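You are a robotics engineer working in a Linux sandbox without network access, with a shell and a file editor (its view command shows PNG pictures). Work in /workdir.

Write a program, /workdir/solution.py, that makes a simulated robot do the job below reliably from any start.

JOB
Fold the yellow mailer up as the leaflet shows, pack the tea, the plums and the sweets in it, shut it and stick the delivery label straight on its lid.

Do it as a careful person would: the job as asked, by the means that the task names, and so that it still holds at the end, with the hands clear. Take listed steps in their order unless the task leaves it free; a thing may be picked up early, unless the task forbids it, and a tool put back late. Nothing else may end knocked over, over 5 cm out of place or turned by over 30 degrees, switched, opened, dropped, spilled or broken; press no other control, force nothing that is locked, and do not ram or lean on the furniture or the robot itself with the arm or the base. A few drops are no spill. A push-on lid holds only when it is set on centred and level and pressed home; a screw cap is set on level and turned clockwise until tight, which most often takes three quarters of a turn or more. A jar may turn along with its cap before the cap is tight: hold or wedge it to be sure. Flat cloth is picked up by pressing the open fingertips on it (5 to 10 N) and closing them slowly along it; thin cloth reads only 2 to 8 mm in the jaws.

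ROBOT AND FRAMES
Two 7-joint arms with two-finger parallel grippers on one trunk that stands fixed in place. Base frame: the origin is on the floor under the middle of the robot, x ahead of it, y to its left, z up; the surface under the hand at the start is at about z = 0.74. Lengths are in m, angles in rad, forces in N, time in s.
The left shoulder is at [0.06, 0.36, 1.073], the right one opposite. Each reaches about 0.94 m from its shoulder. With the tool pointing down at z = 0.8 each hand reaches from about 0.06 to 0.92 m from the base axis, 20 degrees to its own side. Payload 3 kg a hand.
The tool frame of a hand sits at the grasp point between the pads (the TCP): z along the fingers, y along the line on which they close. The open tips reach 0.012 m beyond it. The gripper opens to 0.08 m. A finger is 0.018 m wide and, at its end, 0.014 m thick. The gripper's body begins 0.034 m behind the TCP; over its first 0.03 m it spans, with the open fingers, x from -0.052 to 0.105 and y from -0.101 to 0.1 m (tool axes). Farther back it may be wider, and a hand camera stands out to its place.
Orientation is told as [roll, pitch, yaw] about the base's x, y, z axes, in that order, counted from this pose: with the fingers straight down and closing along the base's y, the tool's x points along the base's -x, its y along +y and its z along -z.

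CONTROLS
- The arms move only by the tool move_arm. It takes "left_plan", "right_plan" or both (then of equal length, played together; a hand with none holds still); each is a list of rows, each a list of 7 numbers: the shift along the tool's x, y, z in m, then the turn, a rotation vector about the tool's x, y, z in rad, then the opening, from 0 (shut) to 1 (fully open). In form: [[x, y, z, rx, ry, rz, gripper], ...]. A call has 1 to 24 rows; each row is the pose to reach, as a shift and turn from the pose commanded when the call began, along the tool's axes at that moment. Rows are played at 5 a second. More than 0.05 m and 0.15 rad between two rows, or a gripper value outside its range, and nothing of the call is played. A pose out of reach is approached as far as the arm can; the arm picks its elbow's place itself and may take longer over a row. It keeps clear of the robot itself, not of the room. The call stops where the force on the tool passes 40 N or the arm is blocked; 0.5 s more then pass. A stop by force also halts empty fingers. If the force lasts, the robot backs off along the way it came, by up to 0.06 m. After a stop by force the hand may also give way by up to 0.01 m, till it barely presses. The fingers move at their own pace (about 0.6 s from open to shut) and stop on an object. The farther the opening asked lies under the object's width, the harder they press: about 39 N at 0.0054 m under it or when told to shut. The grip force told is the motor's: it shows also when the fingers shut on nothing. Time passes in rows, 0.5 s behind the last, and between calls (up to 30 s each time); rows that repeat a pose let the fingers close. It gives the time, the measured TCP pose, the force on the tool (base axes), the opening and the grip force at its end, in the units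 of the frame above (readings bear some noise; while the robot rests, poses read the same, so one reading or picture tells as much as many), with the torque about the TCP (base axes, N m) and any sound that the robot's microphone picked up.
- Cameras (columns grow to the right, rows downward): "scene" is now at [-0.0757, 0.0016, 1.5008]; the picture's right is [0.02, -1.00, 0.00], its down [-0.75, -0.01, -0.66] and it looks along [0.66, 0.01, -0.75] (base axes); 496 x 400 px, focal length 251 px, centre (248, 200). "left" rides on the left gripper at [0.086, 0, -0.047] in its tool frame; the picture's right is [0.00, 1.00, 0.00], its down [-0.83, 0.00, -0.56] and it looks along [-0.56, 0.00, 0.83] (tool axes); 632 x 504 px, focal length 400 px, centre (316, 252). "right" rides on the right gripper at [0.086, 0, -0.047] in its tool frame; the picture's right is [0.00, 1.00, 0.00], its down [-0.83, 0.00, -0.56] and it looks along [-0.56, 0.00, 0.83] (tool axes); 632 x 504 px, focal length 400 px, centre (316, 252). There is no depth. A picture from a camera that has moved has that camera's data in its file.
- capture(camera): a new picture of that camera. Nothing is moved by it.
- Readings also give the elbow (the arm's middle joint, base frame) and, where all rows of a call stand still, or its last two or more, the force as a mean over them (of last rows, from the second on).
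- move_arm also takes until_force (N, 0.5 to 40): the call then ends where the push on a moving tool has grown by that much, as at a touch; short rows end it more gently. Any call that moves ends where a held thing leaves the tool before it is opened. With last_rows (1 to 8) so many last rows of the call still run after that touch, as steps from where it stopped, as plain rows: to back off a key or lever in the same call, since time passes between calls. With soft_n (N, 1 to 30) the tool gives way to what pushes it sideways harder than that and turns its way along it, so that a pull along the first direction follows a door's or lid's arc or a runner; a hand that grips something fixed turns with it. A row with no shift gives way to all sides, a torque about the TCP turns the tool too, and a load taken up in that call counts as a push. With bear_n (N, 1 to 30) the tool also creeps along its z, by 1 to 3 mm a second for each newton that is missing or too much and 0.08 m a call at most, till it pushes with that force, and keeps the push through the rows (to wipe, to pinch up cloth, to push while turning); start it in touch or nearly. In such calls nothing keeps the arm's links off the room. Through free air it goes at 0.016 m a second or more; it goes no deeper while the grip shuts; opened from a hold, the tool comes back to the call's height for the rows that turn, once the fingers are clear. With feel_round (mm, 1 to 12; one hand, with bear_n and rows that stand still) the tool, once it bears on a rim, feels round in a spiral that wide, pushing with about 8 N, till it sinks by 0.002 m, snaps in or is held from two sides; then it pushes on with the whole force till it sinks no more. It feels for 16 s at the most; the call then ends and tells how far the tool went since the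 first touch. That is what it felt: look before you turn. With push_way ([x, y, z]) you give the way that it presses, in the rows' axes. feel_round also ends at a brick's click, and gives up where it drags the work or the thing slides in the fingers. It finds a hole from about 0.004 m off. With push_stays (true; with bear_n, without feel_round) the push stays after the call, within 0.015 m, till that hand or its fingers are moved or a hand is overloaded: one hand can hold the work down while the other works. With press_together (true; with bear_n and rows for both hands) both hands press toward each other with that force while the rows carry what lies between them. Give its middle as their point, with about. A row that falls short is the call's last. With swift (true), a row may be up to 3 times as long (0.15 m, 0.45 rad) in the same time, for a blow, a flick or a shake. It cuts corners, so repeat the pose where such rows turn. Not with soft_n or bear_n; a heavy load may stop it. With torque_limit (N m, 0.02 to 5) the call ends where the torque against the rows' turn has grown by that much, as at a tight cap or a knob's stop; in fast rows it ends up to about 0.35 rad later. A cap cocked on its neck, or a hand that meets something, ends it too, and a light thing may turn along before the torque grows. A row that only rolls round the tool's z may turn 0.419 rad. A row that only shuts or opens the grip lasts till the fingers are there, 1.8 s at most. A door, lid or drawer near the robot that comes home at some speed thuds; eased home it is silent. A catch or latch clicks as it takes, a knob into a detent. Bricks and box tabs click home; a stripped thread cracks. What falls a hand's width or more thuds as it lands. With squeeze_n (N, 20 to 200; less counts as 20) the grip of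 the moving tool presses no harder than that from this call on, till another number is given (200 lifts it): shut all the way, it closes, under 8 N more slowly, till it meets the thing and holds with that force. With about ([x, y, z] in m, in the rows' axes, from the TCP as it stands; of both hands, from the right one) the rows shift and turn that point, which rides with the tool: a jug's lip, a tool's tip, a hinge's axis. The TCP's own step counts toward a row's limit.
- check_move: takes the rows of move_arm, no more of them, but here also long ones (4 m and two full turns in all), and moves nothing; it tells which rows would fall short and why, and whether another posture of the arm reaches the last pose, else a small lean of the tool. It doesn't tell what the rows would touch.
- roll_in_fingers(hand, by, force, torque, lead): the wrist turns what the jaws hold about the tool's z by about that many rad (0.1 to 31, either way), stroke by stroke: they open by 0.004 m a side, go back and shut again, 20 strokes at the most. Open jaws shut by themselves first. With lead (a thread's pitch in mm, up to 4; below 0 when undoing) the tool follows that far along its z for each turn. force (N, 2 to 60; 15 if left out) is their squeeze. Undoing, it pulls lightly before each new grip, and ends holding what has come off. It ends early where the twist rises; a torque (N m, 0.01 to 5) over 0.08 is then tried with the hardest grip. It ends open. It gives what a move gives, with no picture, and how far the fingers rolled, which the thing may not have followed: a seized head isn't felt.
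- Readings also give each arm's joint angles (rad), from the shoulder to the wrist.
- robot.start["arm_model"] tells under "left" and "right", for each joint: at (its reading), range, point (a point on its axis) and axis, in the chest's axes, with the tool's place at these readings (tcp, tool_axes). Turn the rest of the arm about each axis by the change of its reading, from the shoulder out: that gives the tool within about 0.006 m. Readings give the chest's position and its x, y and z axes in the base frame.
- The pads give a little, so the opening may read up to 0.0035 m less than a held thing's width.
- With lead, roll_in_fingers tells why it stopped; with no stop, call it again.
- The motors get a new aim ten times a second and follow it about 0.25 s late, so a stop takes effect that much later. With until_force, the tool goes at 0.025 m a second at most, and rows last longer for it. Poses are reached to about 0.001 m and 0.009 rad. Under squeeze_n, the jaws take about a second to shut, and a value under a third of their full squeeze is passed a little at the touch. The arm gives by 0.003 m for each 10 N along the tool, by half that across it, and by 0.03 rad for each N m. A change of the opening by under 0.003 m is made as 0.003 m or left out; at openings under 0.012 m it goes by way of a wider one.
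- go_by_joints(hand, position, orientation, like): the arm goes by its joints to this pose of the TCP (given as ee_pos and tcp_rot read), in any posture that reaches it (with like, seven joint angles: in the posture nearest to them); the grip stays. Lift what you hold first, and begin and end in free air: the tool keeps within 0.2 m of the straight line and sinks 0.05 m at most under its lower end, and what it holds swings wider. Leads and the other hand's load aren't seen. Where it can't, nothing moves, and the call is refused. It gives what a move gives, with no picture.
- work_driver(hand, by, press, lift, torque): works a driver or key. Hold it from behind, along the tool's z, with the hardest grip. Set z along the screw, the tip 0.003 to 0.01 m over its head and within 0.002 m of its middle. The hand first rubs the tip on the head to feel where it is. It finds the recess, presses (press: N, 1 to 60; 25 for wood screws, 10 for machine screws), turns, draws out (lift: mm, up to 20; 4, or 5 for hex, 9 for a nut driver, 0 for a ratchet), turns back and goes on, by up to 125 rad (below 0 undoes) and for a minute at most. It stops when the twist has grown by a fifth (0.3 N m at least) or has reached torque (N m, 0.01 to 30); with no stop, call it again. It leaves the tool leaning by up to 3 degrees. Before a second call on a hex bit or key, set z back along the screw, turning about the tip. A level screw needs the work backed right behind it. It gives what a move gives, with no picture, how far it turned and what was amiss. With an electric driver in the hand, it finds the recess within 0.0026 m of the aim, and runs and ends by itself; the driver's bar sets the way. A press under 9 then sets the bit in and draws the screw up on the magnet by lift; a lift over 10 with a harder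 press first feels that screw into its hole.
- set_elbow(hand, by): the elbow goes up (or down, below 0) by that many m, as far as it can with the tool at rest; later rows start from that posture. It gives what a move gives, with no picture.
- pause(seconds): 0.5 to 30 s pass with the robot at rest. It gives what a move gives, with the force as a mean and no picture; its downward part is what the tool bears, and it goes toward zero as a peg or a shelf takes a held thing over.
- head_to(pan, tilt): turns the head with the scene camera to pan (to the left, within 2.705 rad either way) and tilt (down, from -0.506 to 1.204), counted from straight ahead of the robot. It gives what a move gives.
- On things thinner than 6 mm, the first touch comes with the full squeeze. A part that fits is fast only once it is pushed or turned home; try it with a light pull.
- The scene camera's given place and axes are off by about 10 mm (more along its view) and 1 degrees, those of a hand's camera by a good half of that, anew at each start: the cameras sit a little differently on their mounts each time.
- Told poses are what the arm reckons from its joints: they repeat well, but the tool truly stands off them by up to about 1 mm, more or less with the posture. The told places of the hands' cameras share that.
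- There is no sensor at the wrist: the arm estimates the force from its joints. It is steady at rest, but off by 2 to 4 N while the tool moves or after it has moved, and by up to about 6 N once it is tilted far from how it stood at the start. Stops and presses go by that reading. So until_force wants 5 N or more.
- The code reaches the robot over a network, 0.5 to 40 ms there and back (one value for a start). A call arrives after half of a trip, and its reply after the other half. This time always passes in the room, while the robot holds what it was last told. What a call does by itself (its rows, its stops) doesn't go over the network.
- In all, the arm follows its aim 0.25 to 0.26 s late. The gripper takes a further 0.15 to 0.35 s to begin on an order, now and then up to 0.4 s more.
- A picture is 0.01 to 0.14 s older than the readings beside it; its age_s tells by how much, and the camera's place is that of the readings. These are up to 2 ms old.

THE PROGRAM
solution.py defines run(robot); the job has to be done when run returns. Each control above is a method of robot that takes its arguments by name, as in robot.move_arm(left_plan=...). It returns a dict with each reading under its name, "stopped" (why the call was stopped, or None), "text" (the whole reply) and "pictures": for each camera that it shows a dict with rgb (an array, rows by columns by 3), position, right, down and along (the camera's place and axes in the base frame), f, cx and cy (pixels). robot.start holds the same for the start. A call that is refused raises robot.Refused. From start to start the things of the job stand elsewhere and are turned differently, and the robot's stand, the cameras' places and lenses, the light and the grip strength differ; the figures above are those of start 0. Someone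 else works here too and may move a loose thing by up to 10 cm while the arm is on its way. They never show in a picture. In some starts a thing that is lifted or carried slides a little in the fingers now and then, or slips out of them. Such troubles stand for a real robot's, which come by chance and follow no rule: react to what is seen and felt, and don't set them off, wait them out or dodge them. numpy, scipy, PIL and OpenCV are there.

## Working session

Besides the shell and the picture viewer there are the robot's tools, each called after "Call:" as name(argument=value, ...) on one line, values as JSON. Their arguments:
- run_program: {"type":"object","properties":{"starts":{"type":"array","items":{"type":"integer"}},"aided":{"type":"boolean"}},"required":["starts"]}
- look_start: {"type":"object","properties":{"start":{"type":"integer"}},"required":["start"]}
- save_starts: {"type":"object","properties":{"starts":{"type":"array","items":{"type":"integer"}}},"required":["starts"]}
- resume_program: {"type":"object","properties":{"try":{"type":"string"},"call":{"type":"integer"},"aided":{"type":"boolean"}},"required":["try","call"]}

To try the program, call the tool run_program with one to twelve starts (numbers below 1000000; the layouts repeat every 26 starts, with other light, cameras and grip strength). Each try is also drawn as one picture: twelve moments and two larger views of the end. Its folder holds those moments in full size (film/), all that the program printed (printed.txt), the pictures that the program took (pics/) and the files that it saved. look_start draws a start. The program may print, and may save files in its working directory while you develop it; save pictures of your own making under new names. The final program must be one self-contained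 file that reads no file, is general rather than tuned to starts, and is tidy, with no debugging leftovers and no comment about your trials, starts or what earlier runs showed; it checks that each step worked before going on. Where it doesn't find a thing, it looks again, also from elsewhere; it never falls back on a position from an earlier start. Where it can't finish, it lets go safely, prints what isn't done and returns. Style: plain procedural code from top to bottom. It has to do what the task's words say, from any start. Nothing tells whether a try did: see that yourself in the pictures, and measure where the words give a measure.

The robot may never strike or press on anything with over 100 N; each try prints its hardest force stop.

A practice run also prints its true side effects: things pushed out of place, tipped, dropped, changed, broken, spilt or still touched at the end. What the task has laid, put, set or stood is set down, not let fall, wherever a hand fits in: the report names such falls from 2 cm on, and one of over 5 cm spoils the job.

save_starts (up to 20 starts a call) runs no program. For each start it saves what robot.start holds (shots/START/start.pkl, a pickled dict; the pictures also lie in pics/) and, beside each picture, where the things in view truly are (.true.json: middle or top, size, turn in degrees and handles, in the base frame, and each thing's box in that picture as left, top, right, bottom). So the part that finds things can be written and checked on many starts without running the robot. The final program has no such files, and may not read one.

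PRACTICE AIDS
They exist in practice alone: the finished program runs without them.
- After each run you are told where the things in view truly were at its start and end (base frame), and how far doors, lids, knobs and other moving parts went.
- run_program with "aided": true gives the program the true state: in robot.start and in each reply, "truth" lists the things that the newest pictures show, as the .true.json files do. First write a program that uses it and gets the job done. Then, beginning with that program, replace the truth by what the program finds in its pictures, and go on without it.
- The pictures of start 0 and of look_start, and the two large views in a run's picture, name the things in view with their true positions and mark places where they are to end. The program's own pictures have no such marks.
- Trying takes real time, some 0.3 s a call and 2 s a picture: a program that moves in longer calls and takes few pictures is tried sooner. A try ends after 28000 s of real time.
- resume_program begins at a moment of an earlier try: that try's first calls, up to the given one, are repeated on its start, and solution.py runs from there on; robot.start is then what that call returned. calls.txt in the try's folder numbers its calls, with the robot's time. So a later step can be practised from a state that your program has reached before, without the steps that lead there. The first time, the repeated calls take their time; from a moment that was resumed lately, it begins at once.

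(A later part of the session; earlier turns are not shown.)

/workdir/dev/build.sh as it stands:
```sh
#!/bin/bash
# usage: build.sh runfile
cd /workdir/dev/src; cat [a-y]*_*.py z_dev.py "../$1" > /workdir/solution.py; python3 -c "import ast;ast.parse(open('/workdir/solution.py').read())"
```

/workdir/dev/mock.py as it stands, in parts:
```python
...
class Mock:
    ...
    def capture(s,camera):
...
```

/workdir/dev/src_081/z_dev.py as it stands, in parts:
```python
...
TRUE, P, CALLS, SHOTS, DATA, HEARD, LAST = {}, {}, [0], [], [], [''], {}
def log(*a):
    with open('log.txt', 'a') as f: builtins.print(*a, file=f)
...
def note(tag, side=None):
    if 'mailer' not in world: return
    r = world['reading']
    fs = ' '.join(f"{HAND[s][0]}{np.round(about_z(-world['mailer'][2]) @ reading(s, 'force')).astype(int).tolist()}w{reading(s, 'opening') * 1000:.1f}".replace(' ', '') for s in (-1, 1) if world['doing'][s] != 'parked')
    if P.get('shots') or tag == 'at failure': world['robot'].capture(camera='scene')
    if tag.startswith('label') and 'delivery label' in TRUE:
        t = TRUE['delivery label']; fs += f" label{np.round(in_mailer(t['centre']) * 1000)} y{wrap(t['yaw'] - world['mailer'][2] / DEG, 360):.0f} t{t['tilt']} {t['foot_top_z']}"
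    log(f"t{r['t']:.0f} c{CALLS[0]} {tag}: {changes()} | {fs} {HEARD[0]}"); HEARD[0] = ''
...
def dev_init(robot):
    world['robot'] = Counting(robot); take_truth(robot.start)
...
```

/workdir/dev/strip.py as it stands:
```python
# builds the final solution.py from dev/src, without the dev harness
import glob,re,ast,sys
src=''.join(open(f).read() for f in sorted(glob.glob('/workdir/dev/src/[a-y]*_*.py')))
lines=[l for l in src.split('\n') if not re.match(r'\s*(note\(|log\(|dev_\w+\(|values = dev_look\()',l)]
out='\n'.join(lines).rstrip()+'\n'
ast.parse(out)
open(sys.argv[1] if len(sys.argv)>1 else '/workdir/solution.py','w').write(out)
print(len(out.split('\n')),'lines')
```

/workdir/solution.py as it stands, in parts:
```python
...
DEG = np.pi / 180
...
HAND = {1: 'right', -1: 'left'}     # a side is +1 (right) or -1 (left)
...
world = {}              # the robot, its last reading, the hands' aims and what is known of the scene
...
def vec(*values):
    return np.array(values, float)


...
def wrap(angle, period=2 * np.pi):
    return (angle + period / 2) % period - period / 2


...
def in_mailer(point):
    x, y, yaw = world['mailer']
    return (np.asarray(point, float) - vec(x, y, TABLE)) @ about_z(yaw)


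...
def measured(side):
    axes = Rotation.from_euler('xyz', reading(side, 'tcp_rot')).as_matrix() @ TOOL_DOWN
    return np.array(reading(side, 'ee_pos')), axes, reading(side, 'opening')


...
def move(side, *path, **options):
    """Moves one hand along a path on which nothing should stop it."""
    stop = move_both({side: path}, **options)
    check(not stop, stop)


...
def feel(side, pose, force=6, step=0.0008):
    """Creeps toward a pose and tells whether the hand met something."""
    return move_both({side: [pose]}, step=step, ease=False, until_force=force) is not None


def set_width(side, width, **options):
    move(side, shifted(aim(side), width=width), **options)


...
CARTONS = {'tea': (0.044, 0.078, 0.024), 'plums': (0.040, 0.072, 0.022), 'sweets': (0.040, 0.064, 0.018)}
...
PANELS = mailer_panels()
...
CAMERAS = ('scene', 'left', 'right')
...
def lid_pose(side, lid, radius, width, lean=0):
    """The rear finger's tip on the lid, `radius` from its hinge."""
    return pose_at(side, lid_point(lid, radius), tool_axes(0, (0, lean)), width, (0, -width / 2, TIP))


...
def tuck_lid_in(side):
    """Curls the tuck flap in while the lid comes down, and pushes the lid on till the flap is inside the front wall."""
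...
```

```bash
cd /workdir; cat dev/src/f_pack.py
```

```text
# ---------------------------------------------------------------- packing
# The left hand handles the cartons.

FLOOR = 0.003           # the top of the mailer's base
BITE = 0.007            # so much of a carton's height is gripped, which keeps the palm over the walls
BERTHS = {'tea': -0.039, 'plums': 0.041, 'sweets': 0.002}


def at_height(pose, height, width=None):
    """A pose with the finger tips that high over the table."""
    return shifted(pose, UP * (TABLE + TIP + height - pose[0][2]), width)


def round_the_lid(pose):
    """The pose, moved far enough to the left for the hand to pass the lid."""
    x, y, z = in_mailer(pose[0])
    return in_base((min(x, -0.29) if world['folds']['back'] > 45 else x, y, z)), pose[1], pose[2]


def seek_carton(name):
    """Looks for a carton from two places high over the table."""
    for x, aside in [(0.42, 0.3), (0.52, 0.1)]:
        high = vec(x, min(world['mailer'][1] + aside, 0.5), TABLE + 0.42), tool_axes(180, (15, 0)), FULL
        move(-1, at_height(aim(-1), 0.36), high)
        place = find_carton(name, [take_view('scene'), take_view('left')])
        if place is not None:
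            world['cartons'][name] = place
            return
    raise Failed('the %s was not seen' % name)


def carton_grip(name, place, bearing):
    """The open fingers round a carton. Near the shoulder the wrist has to lean away from it."""
    width, _, height = CARTONS[name]
    outward = place[:2] - SHOULDERS[-1]
    lean = np.interp(np.linalg.norm(outward), [0.21, 0.31], [22, 0])
    axes = tool_axes(bearing, lean * unit(outward))
    tips = vec(*place[:2] + 0.006 * way(bearing), TABLE + height - BITE - width / 2 * abs(axes[2, 1]))
    return tips - TIP * axes[:, 2], axes, width + 0.016


def pull_from_mailer(name):
    """Drags a carton that lies too near the side wall for a grip outward, under the finger tips."""
    x, y, _ = in_mailer(vec(*world['cartons'][name][:2], TABLE))
    if world['side walls'][-1] != 'latched' or not (-0.205 < x < -0.1 and abs(y) < 0.12):
        return

    def tips(out, height):
        return pose_at(-1, (out, y, height), tool_axes(180, (45, 0)), 0, (-0.009, 0, TIP))

    move(-1, round_the_lid(at_height(aim(-1), 0.15)), tips(0.24, 0.12), tips(0.008 - x, 0.075))
    resync(-1)
    check(feel(-1, tips(0.008 - x, 0.01), step=0.0012), 'the %s was not felt' % name)
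    height = spot_now(-1, (-0.009, 0, TIP))[2] - 0.001
    note('pull %.3f' % height, -1)
    move(-1, tips(0.26, height), step=0.006)
    note('pulled', -1)
    move(-1, tips(0.26, 0.13), in_tray(-0.27, 0.13, FULL))
    world['cartons'][name][:2] = in_base((-0.252, y, 0))[:2]


def stand_over(name):
    """Lowers the open hand toward a carton and looks at it again at each stage. Returns the pose that grips it."""
    bearing = 135
    for _ in range(8):
        pull_from_mailer(name)
        place, (position, axes, _) = world['cartons'][name], aim(-1)
        bearing += wrap(place[2] / DEG + 90 - bearing, 180)
        grip = carton_grip(name, place, bearing)
        off, height = np.linalg.norm((position - grip[0])[:2]), position[2] - grip[0][2]
        over = off < 0.015 and height < 0.08 and np.linalg.norm(turn_of(grip[1] @ axes.T)) < 0.3
        if over and height < 0.03:
            return grip
        hover = shifted(grip, UP * (0.025 if over else 0.07), FULL)
        if height > 0.08:
            move(-1, round_the_lid(at_height(hover, max(0.13, height))), round_the_lid(at_height(hover, 0.13)), hover)
        else:
            move(-1, shifted(aim(-1), UP * max(hover[0][2] - position[2], 0)), hover)
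        place = find_carton(name, [take_view('left')])
        if place is None:
            move(-1, round_the_lid(at_height(hover, 0.13)))
            seek_carton(name)
        else:
            world['cartons'][name] = place
        dev_carton(name)
    raise Failed('the %s could not be made out' % name)


def carry(*path, **options):
    move(-1, *path, **options)
    check(reading(-1, 'opening') > 0.015, 'the carton slipped out of the fingers')


def pick_carton(name):
    """Lifts a carton off the table. Returns the pose in which it was gripped."""
    grip = stand_over(name)
    move(-1, shifted(grip, UP * 0.018))
    resync(-1)
    check(not feel(-1, grip, force=8, step=0.004), 'the fingers met something beside the %s' % name)
    set_width(-1, 0, squeeze_n=20)
    note('gripped ' + name, -1)
    check(0.015 < reading(-1, 'opening') < CARTONS[name][0] + 0.007, 'the %s was not gripped' % name)
    carry(shifted(aim(-1), UP * 0.01), at_height(aim(-1), 0.052), step=0.02)
    return grip


def set_aside(name, grip, zones):
    """Carries the held carton to the nearest bare spot outside the zones and sets it down."""
    def distance_to(points):
        return np.linalg.norm(world['bare'][:, None] - np.reshape(points, (-1, 2)), axis=2).min(1)

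    place, radius = world['cartons'][name], distance_to(SHOULDERS[-1])
    others = [world['cartons'][other][:2] for other in CARTONS if other != name]
    spare = np.min([room_outside(zones, world['bare']) - 0.07, distance_to(others) - 0.115, radius - 0.34, 0.75 - radius,
                    distance_to(world['leaflet']) - 0.15, distance_to(world['label'][:2]) - 0.25, 0.63 - world['bare'][:, 1]], 0)
    spot = world['bare'][(distance_to(place[:2]) - 30 * np.minimum(spare, 0)).argmin()]
    down = shifted(grip, (*spot - place[:2], 0), 0)
    carry(at_height(down, 0.052), shifted(down, UP * 0.015), step=0.03)
    feel(-1, shifted(down, -UP * 0.002), step=0.0015)
    world['cartons'][name] = vec(*spot, place[2])
    let_go(-1, CARTONS[name][0] + 0.012)
    park(-1)


def clear_way(places):
    """Moves the cartons that lie on the blank's way, or where the hands will work, to bare spots."""
    zones = [(np.vstack([places, route(world['edge place'], world['wing place'])]), BLANK),
             (world['wing place'], wing_zones(world['wing hand'])[0]),
             (route(world['wing place'], world['work place']), TRAY), (world['work place'], LOW_WORK)]
    for name in CARTONS:
        if room_outside(zones, world['cartons'][name][:2]) < 0.05:
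            set_aside(name, pick_carton(name), zones)


def in_tray(x, height, width, y=-0.002):
    """The finger tips across the tray; higher up they keep farther from the lid."""
    return pose_at(-1, (-x, np.interp(height, [0.088, 0.095], [y, -0.025]), height), tool_axes(-90), width)


def is_packed(name):
    """Looks down into the tray for the carton's colour."""
    move(-1, in_tray(0, 0.12, FULL))
    view = take_view('left')
    inside = painted(view, [placed(block((0.17, 0.1, 0), 0.025), world['mailer'])]) & ~view['hidden']
    lit = view['value'] > 0.55 * np.median(view['value'][inside])
    share = opened((colour_map(view, name) > 0.55) & lit, 3)[inside].mean()
    log('   share', name, round(share, 3))
    return share > 0.06


def offset_in_fingers(name):
    """How far the middle of the held carton lies beyond the finger tips, by where its near end is seen."""
    _, length, height = CARTONS[name]
    view, tips = take_view('left'), spot_now(-1)
    for pixels in blobs(opened((colour_map(view, name) > 0.55) & ~view['hidden'], 7), 3000)[:1]:
        return np.percentile(in_mailer(on_plane(view, pixels, tips[2] + BITE - height))[:, 1], 0.3) + length / 2 - tips[1]
    return 0.006


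def lower_into_tray(name):
    """Carries the held carton over its berth, allows for how it has slid in the fingers, and sets it down."""
    width, _, height = CARTONS[name]
    x, low = BERTHS[name], FLOOR + (CARTONS['tea'][2] + 0.002 if name == 'sweets' else height - BITE)
    beside = at_height(in_tray(-0.27, 0.096, 0), 0.052)
    carry(round_the_lid(aim(-1)), beside, in_tray(-0.22, 0.096, 0), in_tray(x, 0.096, 0), step=0.04)
    resync(-1)
    y = np.clip(0.003 - offset_in_fingers(name), -0.022, 0.002)
    log('   in hand', round(y * 1000, 1))
    carry(in_tray(x, 0.088, 0, y), in_tray(x, low + 0.016, 0, y), step=0.012)
    feel(-1, in_tray(x, low - 0.001, 0, y), step=0.0015)
    note('down ' + name, -1)
    set_width(-1, width + 0.005)
    move(-1, shifted(aim(-1), UP * 0.012), in_tray(x, 0.088, width + 0.005, y), in_tray(x, 0.11, width + 0.005), step=0.02)


def spread_cartons():
    """Pushes the first two cartons apart with the backs of the fingers."""
    x = BERTHS['sweets']
    move(-1, in_tray(x, 0.096, 0), in_tray(x, 0.088, 0), in_tray(x, 0.056, 0), step=0.02)
    if not feel(-1, in_tray(x, 0.020, 0), force=8, step=0.003):
        move_both({-1: [in_tray(x, 0.020, width) for width in (0.014, 0.021, 0.028, 0.028, 0.022)]})
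    note('spread', -1)
    move(-1, *[in_tray(x, height, aim(-1)[2]) for height in (0.088, 0.096, 0.12)], step=0.02)


def pack_carton(name):
    """Puts a carton in its berth; one that had to be gripped at a slant is first set down where it can be gripped upright."""
    beside = in_tray(-0.27, 0.13, FULL)
    if world['failures']:
        move(-1, beside)
    if not (world['failures'] and is_packed(name)):
        if world['failures']:
            move(-1, beside)
        grip = pick_carton(name)
        if grip[1][2, 2] > -np.cos(3 * DEG):
            set_aside(name, grip, [(world['mailer'], LOW_WORK)])
            pick_carton(name)
        lower_into_tray(name)
        check(is_packed(name), 'the %s is not in the mailer' % name)
    dev_packed()
    if name == 'plums':
        spread_cartons()
    move(-1, beside)
    if name == 'sweets':
        park(-1)
        look()
```

```bash
cd /workdir; cat dev/r8.py dev/r10.py | head -80; cat dev/src/d1_look.py; grep -n "def look" -A45 dev/src/*.py | head -5
```

```text
def spoil():
    if abs(world['label'][0] - 0.423) < 0.005 or abs(world['label'][0] - 0.531) < 0.003 or abs(world['label'][0] - 0.64) < 0.004:
        find_label(); world['first label place'] = p = world['label']
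        draw_label_out(p + vec(*0.025 * way(p[2] / DEG + 90), 0))
def job():
    yield 'finding the things', survey, (), ()
    yield 'spoil', spoil, (), ()
    yield 'label', take_label, (), ()
def attempt(step, *a, panels=()): return step(*a)
def run(robot):
    world.update(robot=robot, reading=robot.start, heard='', doing=dict.fromkeys(HAND, 'moving'), edge=0.35, folds=dict.fromkeys([*PANELS, 'rock'], 0.0))
    world['aim'] = {side: measured(side) for side in HAND}
    dev_init(robot)
    def show(tag): log(tag, np.round(reading(1, 'joint angles'), 2), np.round(reading(1, 'elbow'), 2))
    move_both({side: [(vec(0.45, -0.3 * side, TABLE + 0.35), tool_axes(-90 * side), FULL)] for side in HAND})
    world['mailer'] = vec(0.529, 0.14, -114 * DEG)
    swing(-1, view_pose(-1))
    for name, like in [('park', None), ('in', RIGHT_ELBOW_IN), ('in far', [2.3, 1.2, -1.4, 2.2, 1.8, 1.3, -1.5]), ('out', [-0.8, 1.1, 1.4, 2.3, -1.0, 0.8, 0.3]), ('out2', [-1.5, -1.1, 1.2, 2.6, 1.0, 1.3, -0.6])]:
        log('==', name)
        try:
            swing(1, view_pose(1), like); show('swing')
            path = [shifted(pose, UP * 0.01) for pose, _, _ in ear_stroke(1, 1, 72)]
            out = about_z(world['mailer'][2]) @ vec(0.06, 0, 0)
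            move(1, pose_at(1, (0.22, 0.06, 0.13), tool_axes(0, (30, 0)), FULL)); show('hover')
            move(1, shifted(path[0], out + UP * 0.06), shifted(path[0], out + UP * 0.02), path[0]); show('start')
            for i in range(1, len(path), 3):
                move(1, *path[i:i + 3], step=0.01); show('ear %d' % (10 * i + 10))
        except Failed as e:
            log('failed', e); show('at')
        resync(1); move_both({1: [shifted(aim(1), UP * 0.12)]})
# ---------------------------------------------------------------- looking

def view_pose(side, tip=(0.24, -0.05, 0.25), camera=0, lean=(8, 0), place=None):
    """A pose beside the mailer, clear of its lid, from which the hand's camera sees it."""
    x, y, yaw = world['mailer'] if place is None else place
    square = -90 * DEG + np.clip(wrap(yaw + 90 * DEG), -0.4, 0.4)
    return pose_at(side, tip, tool_axes(camera, lean), FULL, place=vec(np.clip(x, 0.47, world['edge'] + 0.28), y, square))


def park(side, place=None):
    """Takes a hand up and out to its view pose. At the table's edge the arm is cramped, so it swings there from straight above."""
    if world['doing'][side] == 'parked':
        return
    if world['doing'][side] != 'moving':
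        draw_back(side)
    position, axes, width = aim(side)
    clear = position + UP * max(0, TABLE + 0.13 - position[2])
    beside = view_pose(side, (0.2 - 0.07 * axes[2, 2], -0.05, 0.2), place=place)[0]
    if position[0] < world['edge'] + 0.06 and world['folds']['back'] < 45:
        beside[:2] = position[:2]
    move_both({side: [(clear, axes, width), (beside, axes, FULL)]})
    swing(side, view_pose(side, place=place))
    world['doing'][side] = 'parked'


def park_both():
    for side in sorted(HAND, key=lambda side: world['doing'][side] != 'moving'):
        park(side)


def prepare_to_lean(side):
    """Where the mailer's end points at the right shoulder, that elbow goes in, so that the wrist stays bent as the hand leans."""
    if side > 0 and wrap(world['mailer'][2]) < -99 * DEG:
        with suppress(Failed):
            swing(side, view_pose(side), RIGHT_ELBOW_IN)
        world['doing'][side] = 'parked'
        log('   elbow in', np.round(reading(1, 'joint angles'), 2), np.round(reading(1, 'elbow'), 2))


def parked_views():
    return [take_view('scene')] + [take_view(HAND[side]) for side in HAND if world['doing'][side] == 'parked']


def look(*panels, held=False):
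    """Measures how far the named panels are folded and, unless a hand has held it in place, where the mailer stands."""
    views = parked_views()
    guess = {**world['folds'], **values_of(world['mailer'])}
    values, fit = measure_mailer(views, guess, panels, 0 if held else 1)
    if fit < 0.7:
        values, fit = max((values, fit), measure_mailer(views, guess, panels, 4), key=lambda result: result[1])
    values = dev_look(views, panels, values, fit)
    check(fit > 0.45, 'the mailer could not be made out')
    if not held:
        world['mailer'] = place_of(values)
    world['folds'].update({name: values[name] for name in panels})


def measure_mailer(views, guess, panels, stride):
    """Returns the place and angles that fit the views best, and the share of the outline that fits.
    `stride` tells how widely the place is searched."""
    colours = [colour_map(view, 'mailer') for view in views]
    score = area_score(views, colours, mailer_solids, in_base((0, 0, 0)))
    steps = {'x': 0.008, 'y': 0.008, 'yaw': 3} if stride else {}
    if stride > 1:
        guess = climb(score, guess, {name: step * stride for name, step in steps.items()})[0]
    for name in panels * max(stride, 1):
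        guess = max(({**guess, name: angle} for angle in range(0, 37 if name == 'rock' else 131, 6)), key=score)
    guess = climb(score, guess, {**steps, **dict.fromkeys(panels, 6)})[0]
    spread = {'x': 0.01, 'y': 0.01, 'yaw': 3} if stride else {'x': 0.001, 'y': 0.001, 'yaw': 0.5}
    spread.update({name: 3 for name, angle in world['folds'].items() if angle > 5})
    spread.update(dict.fromkeys(panels, 8))
    values, counts = fit_outline(views, colours, mailer_solids, guess, spread)
    seams = [(view, seam_map(view)) for view in views if view['camera'] != 'scene']
    for name in panels:
        if name[0] in ('front ear', 'back ear', 'wing', 'inner') and seams:
            trials = [{**values, name: angle} for angle in range(0, 131, 2)]
            values = max(trials, key=lambda trial: score(trial) + 80 * on_seam(seams, trial, name))
    return values, counts[:, 1].sum() / max(counts[:, 0].sum(), 1)


def on_seam(seams, values, name):
    """How well the cut edge of a flap lies on a line in the pictures."""
    outline = np.array(PANELS[name][3])
    edge = np.array([(*(a + (b - a) * part), HALF_CARD) for a, b in zip(outline, outline[1:])
                     for part in np.arange(0, 1, 0.002 / np.linalg.norm(b - a))])
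    axes, shift = panel_places(values)[name]
    points = placed(edge @ axes.T + shift, place_of(values))
    return np.mean([sample(seam, project(view, points)[0][None]).mean() for view, seam in seams])


def find_table_edge(view):
    """The x at which the grey of the table top begins."""
    xs = np.arange(0.1, 0.7, 0.002)
    colour = np.percentile(from_above(view, view['saturation'], xs, np.arange(-0.45, 0.45, 0.01)), 30, axis=1)
    step = 10 + np.argmax([colour[i - 8:i].mean() - colour[i:i + 8].mean() - colour[i:i + 60].mean() for i in range(10, 220)])
    part = colour[step - 5:step + 7]
    top = part.argmax()
    return np.interp(-(part[top] + part[-1]) / 2, -np.minimum.accumulate(part[top:]), xs[step - 5 + top:step + 7])


def find_blank(view):
    """Searches the scene picture for the flat blank."""
    colour = colour_map(view, 'mailer')
    spots = blobs(opened((colour > 0.5) & view['table'], 3), 300)
    check(spots, 'the mailer was not seen')
    middle = on_plane(view, spots[0]).mean(0)
    score = area_score([view], [colour], mailer_solids, middle)
    trials = [values_of(vec(*middle[:2] - 0.06 * way(yaw + 90), yaw * DEG)) for yaw in range(0, 360, 15)]
    trials = [climb(score, trial, {'x': 0.02, 'y': 0.02, 'yaw': 6}) for trial in sorted(trials, key=score)[-4:]]
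    return max(trials, key=lambda trial: trial[1])[0]


def map_table(view):
    """Finds the bare parts of the table top, the foot of the leaflet and roughly the label on its feeder."""
    xs, ys = np.arange(0, 0.7, 0.005) + world['edge'], np.arange(-0.75, 0.75, 0.005)
    x, y = np.meshgrid(xs, ys, indexing='ij')
    value, saturation, hidden = (from_above(view, view[name], xs, ys) for name in ('value', 'saturation', 'hidden'))
    grey, light = (saturation < 0.25) & (hidden < 0.5), np.log(value + 0.01)
    terms = np.dstack([np.ones_like(x), x, y, x * y, y * y])
    bare = grey & (x < xs[84]) & (abs(y) < 0.55) & (abs(light) < 0.5)
    for limit in (0.25, 0.15, 0.1, 0.07):
        excess = light - terms @ np.linalg.lstsq(terms[bare], light[bare], rcond=None)[0]
        bare &= abs(excess) < limit

    def points_of(cells):
        return np.c_[xs[cells[:, 1].astype(int)], ys[cells[:, 0].astype(int)]]

    roomy = cv2.erode((grey & (abs(excess) < 0.25)).astype(np.uint8), np.ones((21, 21)), borderValue=0) > 0
    world['bare'] = np.c_[x[roomy], y[roomy]][::7]
    printed = grey & (excess > 0.08) & (from_above(view, seam_map(view), xs, ys) > 0.12) & (x > xs[70]) & (abs(y) < 0.52)
    leaflet = blobs(cv2.morphologyEx(opened(printed, 2), cv2.MORPH_CLOSE, np.ones((5, 5))), 200)
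    dark = (excess < -0.45) & (saturation < 0.5) & (hidden < 0.5)
    feeder = blobs(opened(dark & (abs(y) < 0.68) & (x > xs[6]) & (x < xs[124]), 5), 150)
    check(leaflet and feeder, 'the leaflet or the label feeder was not seen')
    foot = points_of(leaflet[0])
    world['leaflet'] = np.array([(foot[foot[:, 1] == column, 0].min(), column) for column in np.unique(foot[:, 1])])
    middle = points_of(feeder[0]).mean(0)
    world['label'] = vec(*on_plane(view, project(view, vec(*middle, TABLE))[0], FEEDER[2] * 0.7)[:2] - vec(0.02, 0), -90 * DEG)


def survey():
    """Finds the table and the things on it, and learns from views of the flat blank how the cameras sit on their mounts."""
    keep_reply(world['robot'].head_to(pan=0.0, tilt=0.85))
    move_both({side: [(vec(0.45, -0.3 * side, TABLE + 0.42), tool_axes(-90 * side), FULL)] for side in HAND})
    world['edge'] = find_table_edge(take_view('scene'))
    views = [take_view(camera) for camera in CAMERAS]
    guess = find_blank(views[0])
    world['mailer'] = place_of(guess)
    for stand in [((0.19, -0.10, 0.27), -80, (22, -5)), ((0.2, 0.02, 0.21), 35, (10, 0)), ()]:
        stop = move_both({side: [view_pose(side, *stand)] for side in HAND})
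        check(not stop, stop)
        views += [take_view(HAND[side]) for side in HAND]
    world['doing'] = dict.fromkeys(HAND, 'parked')
    colours = [colour_map(view, 'mailer') for view in views]
    score = area_score(views[1:], colours[1:], mailer_solids, in_base((0, 0, 0)))
    guess = climb(score, guess, {'x': 0.01, 'y': 0.01, 'yaw': 2})[0]
    spread = {'x': 0.02, 'y': 0.02, 'yaw': 3, **{(camera, i): 0.015 for camera in CAMERAS for i in range(6)}}
    values, counts = fit_outline(views, colours, mailer_solids, guess, spread, (0.025, 0.02, 0.012, 0.007, 0.004, 0.003, 0.003))
    log('survey', counts.tolist(), [np.round([values[c, i] * 1000 for i in range(6)], 1) for c in CAMERAS])
    check((counts[:, 1] > 0.6 * counts[:, 0]).all(), 'the views of the blank do not agree')
    for camera in CAMERAS:
        world['mounts'][camera] += [values[camera, i] for i in range(6)]
    world['mailer'], world['edge'] = place_of(values), find_table_edge(views[0])
    map_table(views[0])
    for name in CARTONS:
        world['cartons'][name] = find_carton(name, views[:1])
        if world['cartons'][name] is None:
            seek_carton(name)
    find_label()
    park_both()
    dev_survey()


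def find_carton(name, views, low=0.0):
    """The place of a carton whose underside is `low` over the table, by the view in which it shows largest."""
    def solids(values):
        return [placed(block(CARTONS[name], low), place_of(values))]

    found, left_end = [], max(0.66, world['bare'][:, 1].max() + 0.05)
    for view in views:
        patches = cv2.morphologyEx((colour_map(view, name) > 0.55).astype(np.uint8), cv2.MORPH_CLOSE, np.ones((3, 3)))
        for pixels in blobs(opened(patches & ~view['hidden'], 2 if view['camera'] == 'scene' else 7), 25):
            hull = cv2.convexHull(pixels.astype(np.int32))
            outline = on_plane(view, hull[:, 0].astype(float), low + 0.015)[:, :2].astype(np.float32)
            (x, y), size, _ = cv2.minAreaRect(outline)
            if 0.02 < min(size) < 0.09 and 0.045 < max(size) < 0.125 and 0 < x - world['edge'] < 0.6 and -0.66 < y < left_end:
                found.append((len(pixels), view, hull, x, y))
    if not found:
        return None
    _, view, hull, x, y = max(found, key=lambda entry: entry[0])
    colour = cv2.fillConvexPoly(np.zeros_like(view['value']), hull, 1)
    score = area_score([{**view, 'table': True}], [colour], solids, vec(x, y, TABLE))
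    guess = max(({'x': x, 'y': y, 'yaw': yaw} for yaw in range(0, 180, 10)), key=score)
    guess = climb(score, guess, {'x': 0.004, 'y': 0.004, 'yaw': 5})[0]
    return place_of(fit_outline([view], [cv2.blur(colour, (3, 3))], solids, guess, {'x': 0.005, 'y': 0.005, 'yaw': 8})[0])


def label_solids(values):
    return [placed(block(LABEL, FEEDER[2]), place_of(values))]


def find_label():
    """The right hand looks at the label on its feeder; the label's y points from its free end toward the feeder."""
    for _ in range(3):
        x, y, _ = world['label']
        move(1, (vec(x - 0.03, y, TABLE + 0.22), tool_axes(180), FULL))
        view = take_view('right')
        ground = on_plane(view, pixel_grid(view), FEEDER[2])[..., :2]
        near = (np.linalg.norm(ground - (x, y), axis=2) < 0.13) & ~view['hidden']
        dark = blobs(opened(near & (view['value'] < 0.65) & (view['saturation'] < 0.5), 7), 3000)
        if not dark:
            continue
        feeder = cv2.fillConvexPoly(np.zeros_like(view['value']), cv2.convexHull(np.vstack(dark).astype(np.int32)), 1) > 0
        white = np.percentile(view['value'][feeder], 93)
        colour = np.clip((view['value'] / white - 0.6) / 0.4, 0, 1).astype(np.float32)
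        paper = cv2.morphologyEx(((colour > 0.55) & feeder).astype(np.uint8), cv2.MORPH_CLOSE, np.ones((11, 11)))
        for pixels in blobs(opened(paper, 25), 3000)[:1]:
            middle, size, angle = cv2.minAreaRect(on_plane(view, pixels, FEEDER[2])[:, :2].astype(np.float32))
            yaw = angle + 90 * (size[0] > size[1])
            yaw += 180 * ((on_plane(view, np.vstack(dark), FEEDER[2])[:, :2].mean(0) - middle) @ way(yaw + 90) < 0)
            guess, spread = {'x': middle[0], 'y': middle[1], 'yaw': wrap(yaw, 360)}, {'x': 0.005, 'y': 0.005, 'yaw': 5}
            values, counts = fit_outline([view], [colour], label_solids, guess, spread, (0.004, 0.003, 0.002))
            world['label'] = place_of(values)
            log('label', world['label'], size, counts.tolist(), white)
            if counts[0, 1] > max(30, 0.8 * counts[0, 0]) and np.linalg.norm(world['label'][:2] - (x, y)) < 0.05:
                return
    raise Failed('the label was not seen')


dev/src/d1_look.py:44:def look(*panels, held=False):
dev/src/d1_look.py-45-    """Measures how far the named panels are folded and, unless a hand has held it in place, where the mailer stands."""
dev/src/d1_look.py-46-    views = parked_views()
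dev/src/d1_look.py-47-    guess = {**world['folds'], **values_of(world['mailer'])}
dev/src/d1_look.py-48-    values, fit = measure_mailer(views, guess, panels, 0 if held else 1)
```

```bash
cd /workdir; cat > dev/r11.py <<'E'
def cartons_line():
    log('    tray', *[f"{n}{np.round(in_mailer(TRUE[n]['centre']) * 1000, 1).tolist()} yaw{wrap(TRUE[n]['yaw'] - world['mailer'][2] / DEG, 180):.0f} tilt{TRUE[n]['tilt']}" for n in CARTONS if n in TRUE])
def run(robot):
    world.update(robot=robot, reading=robot.start, heard='', doing={1: 'holding the ridge', -1: 'parked'}, edge=0.35, cartons={}, greys={}, failures=0,
                 mounts={camera: np.zeros(6) for camera in CAMERAS}, folds=dict.fromkeys([*PANELS, 'rock'], 0.0))
    world['aim'] = {side: measured(side) for side in HAND}
    world.update({'side walls': dict.fromkeys(HAND, 'latched'), 'label taken': False})
    dev_init(robot)
    for c in CAMERAS: world['robot'].capture(camera=c)
    t = TRUE['yellow mailer']
    world['mailer'] = vec(*t['centre'][:2], t['yaw'] * DEG)
    world['folds'].update({k: TRUE[k]['now'] for k in world['folds'] if k in TRUE and 'now' in TRUE[k]})
    log(world['mailer'], world['folds'])
    cartons_line()
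    P['shots'] = 1
    try:
        tuck_lid_in(-1)
        cartons_line()
        set_width(-1, 0.012)
        move(-1, lid_pose(-1, 62, 0.085, 0.012))
        note('over')
        move(-1, lid_pose(-1, 70, 0.085, 0.012))
        note('70')
        for lid in range(74, 99, 2):
            stop = feel(-1, lid_pose(-1, lid, 0.085, 0.012), force=15, step=0.0012)
            note('lid %d' % lid)
            log('     ', [TRUE[k]['now'] for k in ('lid', 'tuck', 'front', 'back', ('wing', 1), ('wing', -1))], stop)
            if stop: break
        for c in CAMERAS: world['robot'].capture(camera=c)
        cartons_line()
    except Failed as e:
        log('failed', e)
E
dev/build.sh r11.py
```

```text
(no output)
```

Call:
resume_program(try="081_start280", call=526, aided=true)

```text
start 280: the program ran to its end; ended at 961 s after 40 calls; force stops 1, the hardest at 42 N; side effects: order box lid is still touched; order box right roll is still touched; picture: runs/082_start280/film.png
truly, at the start (base frame, m): yellow mailer middle [0.565, -0.143, 0.741], turned 90.0 degrees; tea middle [0.772, 0.109, 0.752], turned -4.0 degrees; yellow mailer inside top [0.561, -0.143, 0.743], turned 90.0 degrees; plums middle [0.557, 0.331, 0.751], turned 87.0 degrees; sweets middle [0.522, 0.212, 0.749], turned -122.0 degrees; delivery label middle [0.531, -0.468, 0.815], turned -75.0 degrees; label feeder middle [0.573, -0.457, 0.777], turned -75.0 degrees; yellow mailer left inner wall middle [0.565, -0.339, 0.741], turned to 0.0 degrees (shut 90.0, open 0.0); yellow mailer left wall top middle [0.565, -0.306, 0.741], turned to 0.0 degrees (shut 90.0, open 0.0); yellow mailer left outer wall middle [0.565, -0.272, 0.741], turned to -0.0 degrees (shut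 90.0, open 0.0); yellow mailer left front ear middle [0.652, -0.264, 0.741], turned to -0.0 degrees (shut 90.0, open 0.0); yellow mailer left back ear middle [0.478, -0.263, 0.741], turned to 0.0 degrees (shut 90.0, open 0.0); yellow mailer left lid wing middle [0.39, -0.252, 0.741], turned to 0.0 degrees (shut 90.0, open 0.0); yellow mailer right inner wall middle [0.566, 0.053, 0.741], turned to 0.0 degrees (shut 90.0, open 0.0); yellow mailer front wall middle [0.653, -0.143, 0.741], turned to 0.0 degrees (shut 90.0, open 0.0); yellow mailer back wall middle [0.477, -0.142, 0.741], turned to -0.0 degrees (shut 90.0, open 0.0)
truly, at the end (base frame, m): yellow mailer middle [0.5, 0.02, 0.741], turned -95.0 degrees; tea middle [0.509, 0.08, 0.755], turned 82.0 degrees; delivery label middle [0.531, -0.468, 0.815], turned -75.0 degrees; yellow mailer right wall top middle [0.491, -0.075, 0.802], turned to 91.7 degrees (shut 90.0, open 0.0); yellow mailer right lid wing middle [0.488, -0.065, 0.794], turned to 94.0 degrees (shut 90.0, open 0.0); yellow mailer lid middle [0.502, 0.02, 0.816], turned to 75.0 degrees (shut 90.0, open 0.0); yellow mailer right outer wall middle [0.491, -0.078, 0.772], turned to 89.7 degrees (shut 90.0, open 0.0); yellow mailer right inner wall middle [0.492, -0.071, 0.772], turned to 87.6 degrees (shut 90.0, open 0.0); yellow mailer tuck flap middle [0.447, 0.025, 0.803], turned to 100.8 degrees (shut 90.0, open 0.0); yellow mailer front wall middle [0.443, 0.025, 0.772], turned to 89.4 degrees (shut 90.0, open 0.0); yellow mailer left lid wing middle [0.504, 0.106, 0.794], turned to 92.2 degrees (shut 90.0, open 0.0); yellow mailer left wall top middle [0.509, 0.115, 0.803], turned to 90.2 degrees (shut 90.0, open 0.0); yellow mailer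 back wall middle [0.557, 0.014, 0.772], turned to 90.9 degrees (shut 90.0, open 0.0); yellow mailer left inner wall middle [0.509, 0.111, 0.772], turned to 89.1 degrees (shut 90.0, open 0.0); yellow mailer left front ear middle [0.477, 0.117, 0.771], turned to 89.5 degrees (shut 90.0, open 0.0); yellow mailer left outer wall middle [0.509, 0.118, 0.772], turned to 89.5 degrees (shut 90.0, open 0.0)
truly, parts that move: yellow mailer left inner wall turns from 90 (shut) to 0 (open) degrees: 0 at the start, 0 to 140.4 on the way, 89.1 at the end; yellow mailer left wall top turns from 90 (shut) to 0 (open) degrees: 0 at the start, -0.3 to 91.6 on the way, 90.2 at the end; yellow mailer left outer wall turns from 90 (shut) to 0 (open) degrees: -0 at the start, -0 to 90.5 on the way, 89.5 at the end; yellow mailer left front ear turns from 90 (shut) to 0 (open) degrees: -0 at the start, -0 to 160.9 on the way, 89.5 at the end; yellow mailer left back ear turns from 90 (shut) to 0 (open) degrees: 0 at the start, 0 to 160 on the way, 89.5 at the end; yellow mailer left lid wing turns from 90 (shut) to 0 (open) degrees: 0 at the start, 0 to 163.2 on the way, 92.2 at the end; yellow mailer right inner wall turns from 90 (shut) to 0 (open) degrees: 0 at the start, 0 to 140.6 on the way, 87.6 at the end; yellow mailer front wall turns from 90 (shut) to 0 (open) degrees: 0 at the start, 0 to 127.9 on the way, 89.4 at the end
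```

```bash
cd /workdir; ls runs | tail -3; ls runs/082_start280; cat runs/082_start280/log.txt | cut -c1-260
```

```text
081_start283
081_start284
082_start280
calls.txt
film
film.png
log.txt
pics
printed.txt
solution.py
[ 0.5     0.02   -1.6581] {'base': 0.0, 'front': 89.5, 'back': 89.3, 'lid': -0.9, 'tuck': 42.3, ('front ear', 1): 90.0, ('back ear', 1): 90.0, ('wing', 1): 93.4, ('outer', 1): 90.4, ('top', 1): 92.8, ('inner', 1): 87.6, ('front ear', -1): 0.0, ('back ear', -1)
    tray tea[-60.6, 3.7, 15.0] yaw-3 tilt0 plums[64.9, 3.7, 14.0] yaw2 tilt0 sweets[-1.3, 2.9, 12.0] yaw0 tilt0
t937 c6 stage 2: M[0,0,0]t0 Rtop=93 Rout=90 Rinn=88 Rfe=90 Rbe=90 Rwin=93 front=90 back=91 lid=12 tuck=59 Ltop=90 | l[4,1,2]w79.8 r[1,0,25]w60.3 
t940 c8 stage 4: M[0,0,0]t0 lid=30 tuck=83 Lwin=92 | l[1,-3,5]w80.0 r[2,-1,25]w60.3 
t942 c10 stage 6: M[0,0,0]t0 lid=47 tuck=110 | l[3,-3,5]w52.7 r[1,0,25]w60.3 
t944 c12 stage 8: M[0,0,0]t0 lid=66 | l[2,-2,6]w53.8 r[1,0,25]w60.3 
t946 c14 on lid: M[0,0,0]t0 lid=69 tuck=103 | l[3,1,-1]w79.8 r[1,0,25]w60.3 
t948 c16 92: M[0,0,0]t0 lid=75 tuck=101 | l[-4,-3,31]w80.0 r[0,1,24]w60.3 
t949 c18 off: M[0,0,0]t0 | l[1,-1,-2]w79.8 r[1,0,26]w60.3 
    tray tea[-60.6, 3.7, 15.0] yaw-3 tilt0 plums[64.9, 3.7, 14.0] yaw2 tilt0 sweets[-1.3, 2.9, 12.0] yaw0 tilt0
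t952 c21 over: M[0,0,0]t0 | l[2,-3,0]w11.7 r[1,0,26]w60.3 
t953 c23 70: M[0,0,0]t0 | l[0,1,2]w11.7 r[1,0,25]w60.3 
t954 c25 lid 74: M[0,0,0]t0 | l[1,2,6]w11.5 r[1,0,25]w60.3 
      [74.5, 101.2, 89.4, 91.3, 93.3, 92.2] False
t955 c27 lid 76: M[0,0,0]t0 | l[0,1,10]w11.3 r[1,0,25]w60.3 
      [74.7, 101.2, 89.4, 91.3, 93.3, 92.2] False
t956 c29 lid 78: M[0,0,0]t0 | l[0,1,16]w11.5 r[1,0,25]w60.3 
      [74.9, 101.1, 89.4, 91.3, 93.3, 92.2] False
t958 c31 lid 80: M[0,0,0]t0 | l[-2,2,21]w11.0 r[1,0,25]w60.3 
      [75.1, 101.0, 89.4, 91.3, 93.4, 92.2] False
t959 c33 lid 82: M[0,0,0]t0 | l[-4,1,28]w11.3 r[0,1,24]w60.3 
      [75.2, 100.9, 89.4, 91.3, 93.6, 92.2] False
t960 c35 lid 84: M[0,0,0]t0 | l[-5,3,33]w10.8 r[1,1,25]w60.3 
      [75.3, 100.9, 89.4, 91.3, 93.7, 92.2] False
t961 c37 lid 86: M[0,0,0]t0 | l[0,0,8]w11.7 r[-1,2,2]w60.0 
      [75.0, 100.8, 89.4, 91.3, 94.0, 92.2] True
    tray tea[-60.6, 3.7, 15.0] yaw-3 tilt0 plums[64.9, 3.7, 14.0] yaw2 tilt0 sweets[-1.3, 2.9, 12.0] yaw0 tilt0
```

```bash
cd /workdir; python3 dev/strip.py; cmp solution.py dev/solution_081.py && echo restored; for d in runs/07[89]_* runs/080_*; do echo $d; grep -h "tray \|spread" $d/log.txt | cut -c1-150; done 2>/dev/null | head -130
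```

```text
1900 lines
restored
runs/078_start29
    tray tea[-40, 2, 15]
    tray tea[-39, 2, 15] plums[41, 5, 14]
t714 c395 spread: M[-0,-1,-1]t0 | l[-1,2,0]w23.1 
    tray tea[-49, 2, 15] plums[51, 5, 14] sweets[2, 3, 12]
runs/078_start30
    tray tea[-41, 3, 15]
    tray tea[-41, 3, 15] plums[41, 2, 14]
t780 c444 spread: M[0,-1,-0]t0 | l[-1,-1,0]w22.0 
    tray tea[-51, 5, 15] plums[54, 3, 14] sweets[2, 2, 12]
runs/078_start42
    tray tea[-40, 2, 15]
    tray tea[-40, 2, 15] plums[42, 1, 14]
t772 c435 spread: M[0,-2,0]t0 | l[0,0,0]w21.9 
    tray tea[-52, 3, 15] plums[50, 1, 14] sweets[1, -1, 12]
runs/078_start43
runs/078_start44
    tray tea[-42, 2, 15] sweets[-111, -247, 9]
    tray tea[-42, 2, 15] plums[40, 1, 14] sweets[-111, -247, 9]
t776 c435 spread: M[-1,-1,-1]t0 | l[0,0,0]w22.0 
    tray tea[-53, 1, 15] plums[51, 0, 14] sweets[1, -1, 12]
runs/078_start49
    tray tea[-39, 2, 15]
    tray tea[-39, 2, 15] plums[41, 1, 14]
t690 c387 spread: M[1,-0,0]t0 | l[0,-1,0]w21.0 
    tray tea[-49, 2, 15] plums[57, 1, 14] sweets[3, 2, 12]
runs/078_start50
    tray tea[-40, 2, 15]
    tray tea[-39, 2, 15] plums[41, 3, 14]
t733 c413 spread: M[1,-2,0]t0 | l[-2,-1,-2]w24.0 
    tray tea[-53, 2, 15] plums[54, 3, 14] sweets[2, 1, 12]
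runs/079_start26
    tray tea[-40, 2, 15]
    tray tea[-39, 2, 15] plums[40, 2, 14]
t715 c402 spread: M[-0,-1,0]t0 | l[0,0,0]w22.1 
    tray tea[-49, 3, 15] plums[50, 2, 14] sweets[2, 1, 12]
runs/079_start28
    tray tea[-39, 4, 15]
runs/079_start31
    tray tea[-39, 6, 15]
    tray tea[-39, 6, 15] plums[41, 5, 14]
t619 c340 spread: M[-0,-1,-1]t0 | l[-1,1,0]w22.0 
    tray tea[-49, 6, 15] plums[58, 5, 14] sweets[2, 4, 12]
runs/079_start33
    tray tea[-38, 1, 15]
    tray tea[-38, 1, 15] plums[42, 2, 14]
t840 c483 spread: M[1,-1,-0]t0 | l[-1,1,0]w23.0 
    tray tea[-54, 3, 15] plums[53, 2, 14] sweets[3, 0, 12]
runs/079_start34
    tray tea[-38, 5, 15]
    tray tea[-38, 5, 15] plums[41, 4, 14]
t728 c408 spread: M[2,-1,1]t0 | l[-1,1,0]w22.1 
    tray tea[-49, 4, 15] plums[51, 4, 14] sweets[2, 3, 12]
runs/079_start36
    tray tea[-40, 5, 15]
    tray tea[-40, 5, 15] plums[40, 3, 14]
t761 c426 spread: M[0,-1,-0]t0 | l[0,1,0]w22.4 
    tray tea[-52, 6, 15] plums[50, 4, 14] sweets[2, 3, 12]
runs/079_start37
    tray tea[-40, 1, 15]
    tray tea[-40, 2, 15] plums[41, 2, 14]
t749 c410 spread: M[1,-1,-0]t0 | l[0,-1,2]w22.1 
    tray tea[-51, 2, 15] plums[52, 4, 14] sweets[2, 2, 12]
runs/079_start43
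runs/080_start26
    tray tea[-40, 2, 15]
    tray tea[-39, 2, 15] plums[43, 2, 14]
t720 c402 spread: M[2,-2,-0]t0 | l[0,1,2]w22.1 
    tray tea[-51, 1, 15] plums[53, 1, 14] sweets[2, 0, 12]
runs/080_start28
    tray tea[-41, 4, 15]
    tray tea[-41, 4, 15] plums[40, 2, 14]
t686 c386 spread: M[-1,-1,0]t0 | l[0,-2,-1]w22.1 
    tray tea[-50, 3, 15] plums[51, 2, 14] sweets[1, 2, 12]
runs/080_start38
    tray tea[-39, 1, 15]
    tray tea[-39, 1, 15] plums[42, 2, 14]
t804 c450 spread: M[0,-1,0]t0 | l[0,1,0]w22.0 
    tray tea[-49, 1, 15] plums[57, 1, 14] sweets[2, 1, 12]
runs/080_start40
    tray tea[-40, 3, 15]
    tray tea[-40, 3, 15] plums[40, 3, 14]
t708 c396 spread: M[-1,-0,-0]t0 | l[0,0,-1]w22.0 
    tray tea[-50, 4, 15] plums[50, 2, 14] sweets[1, 3, 12]
runs/080_start41
    tray tea[-41, 4, 15]
    tray tea[-40, 4, 15] plums[43, 2, 14]
t684 c379 spread: M[1,-1,-0]t0 | l[-2,1,-1]w21.1 
    tray tea[-51, 4, 15] plums[53, 2, 14] sweets[2, 3, 12]
runs/080_start43
    tray tea[-39, 2, 15]
    tray tea[-37, 1, 15] plums[42, 2, 14]
t788 c450 spread: M[1,1,0]t0 Rtop=87 | l[1,1,1]w22.0 
    tray tea[-50, 1, 15] plums[55, 3, 14] sweets[3, 7, 12]
runs/080_start45
    tray tea[-39, 2, 15]
    tray tea[-39, 2, 15] plums[42, 3, 14]
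t693 c382 spread: M[0,-0,0]t0 | l[-1,0,3]w21.0 
    tray tea[-53, 4, 15] plums[53, 3, 14] sweets[1, 1, 12]
runs/080_start47
    tray tea[-39, 2, 15]
    tray tea[-38, 2, 15] plums[42, 2, 14]
t738 c410 spread: M[2,-1,-0]t0 | l[0,-2,0]w22.1 
    tray tea[-57, 3, 15] plums[50, 1, 14] sweets[2, 7, 12]
runs/080_start51
    tray tea[-39, 2, 15]
    tray tea[-39, 3, 15] plums[42, 2, 14]
t704 c386 spread: M[2,0,-0]t0 | l[0,0,2]w22.0 
    tray tea[-50, 5, 15] plums[50, 2, 14] sweets[2, 1, 12]
```

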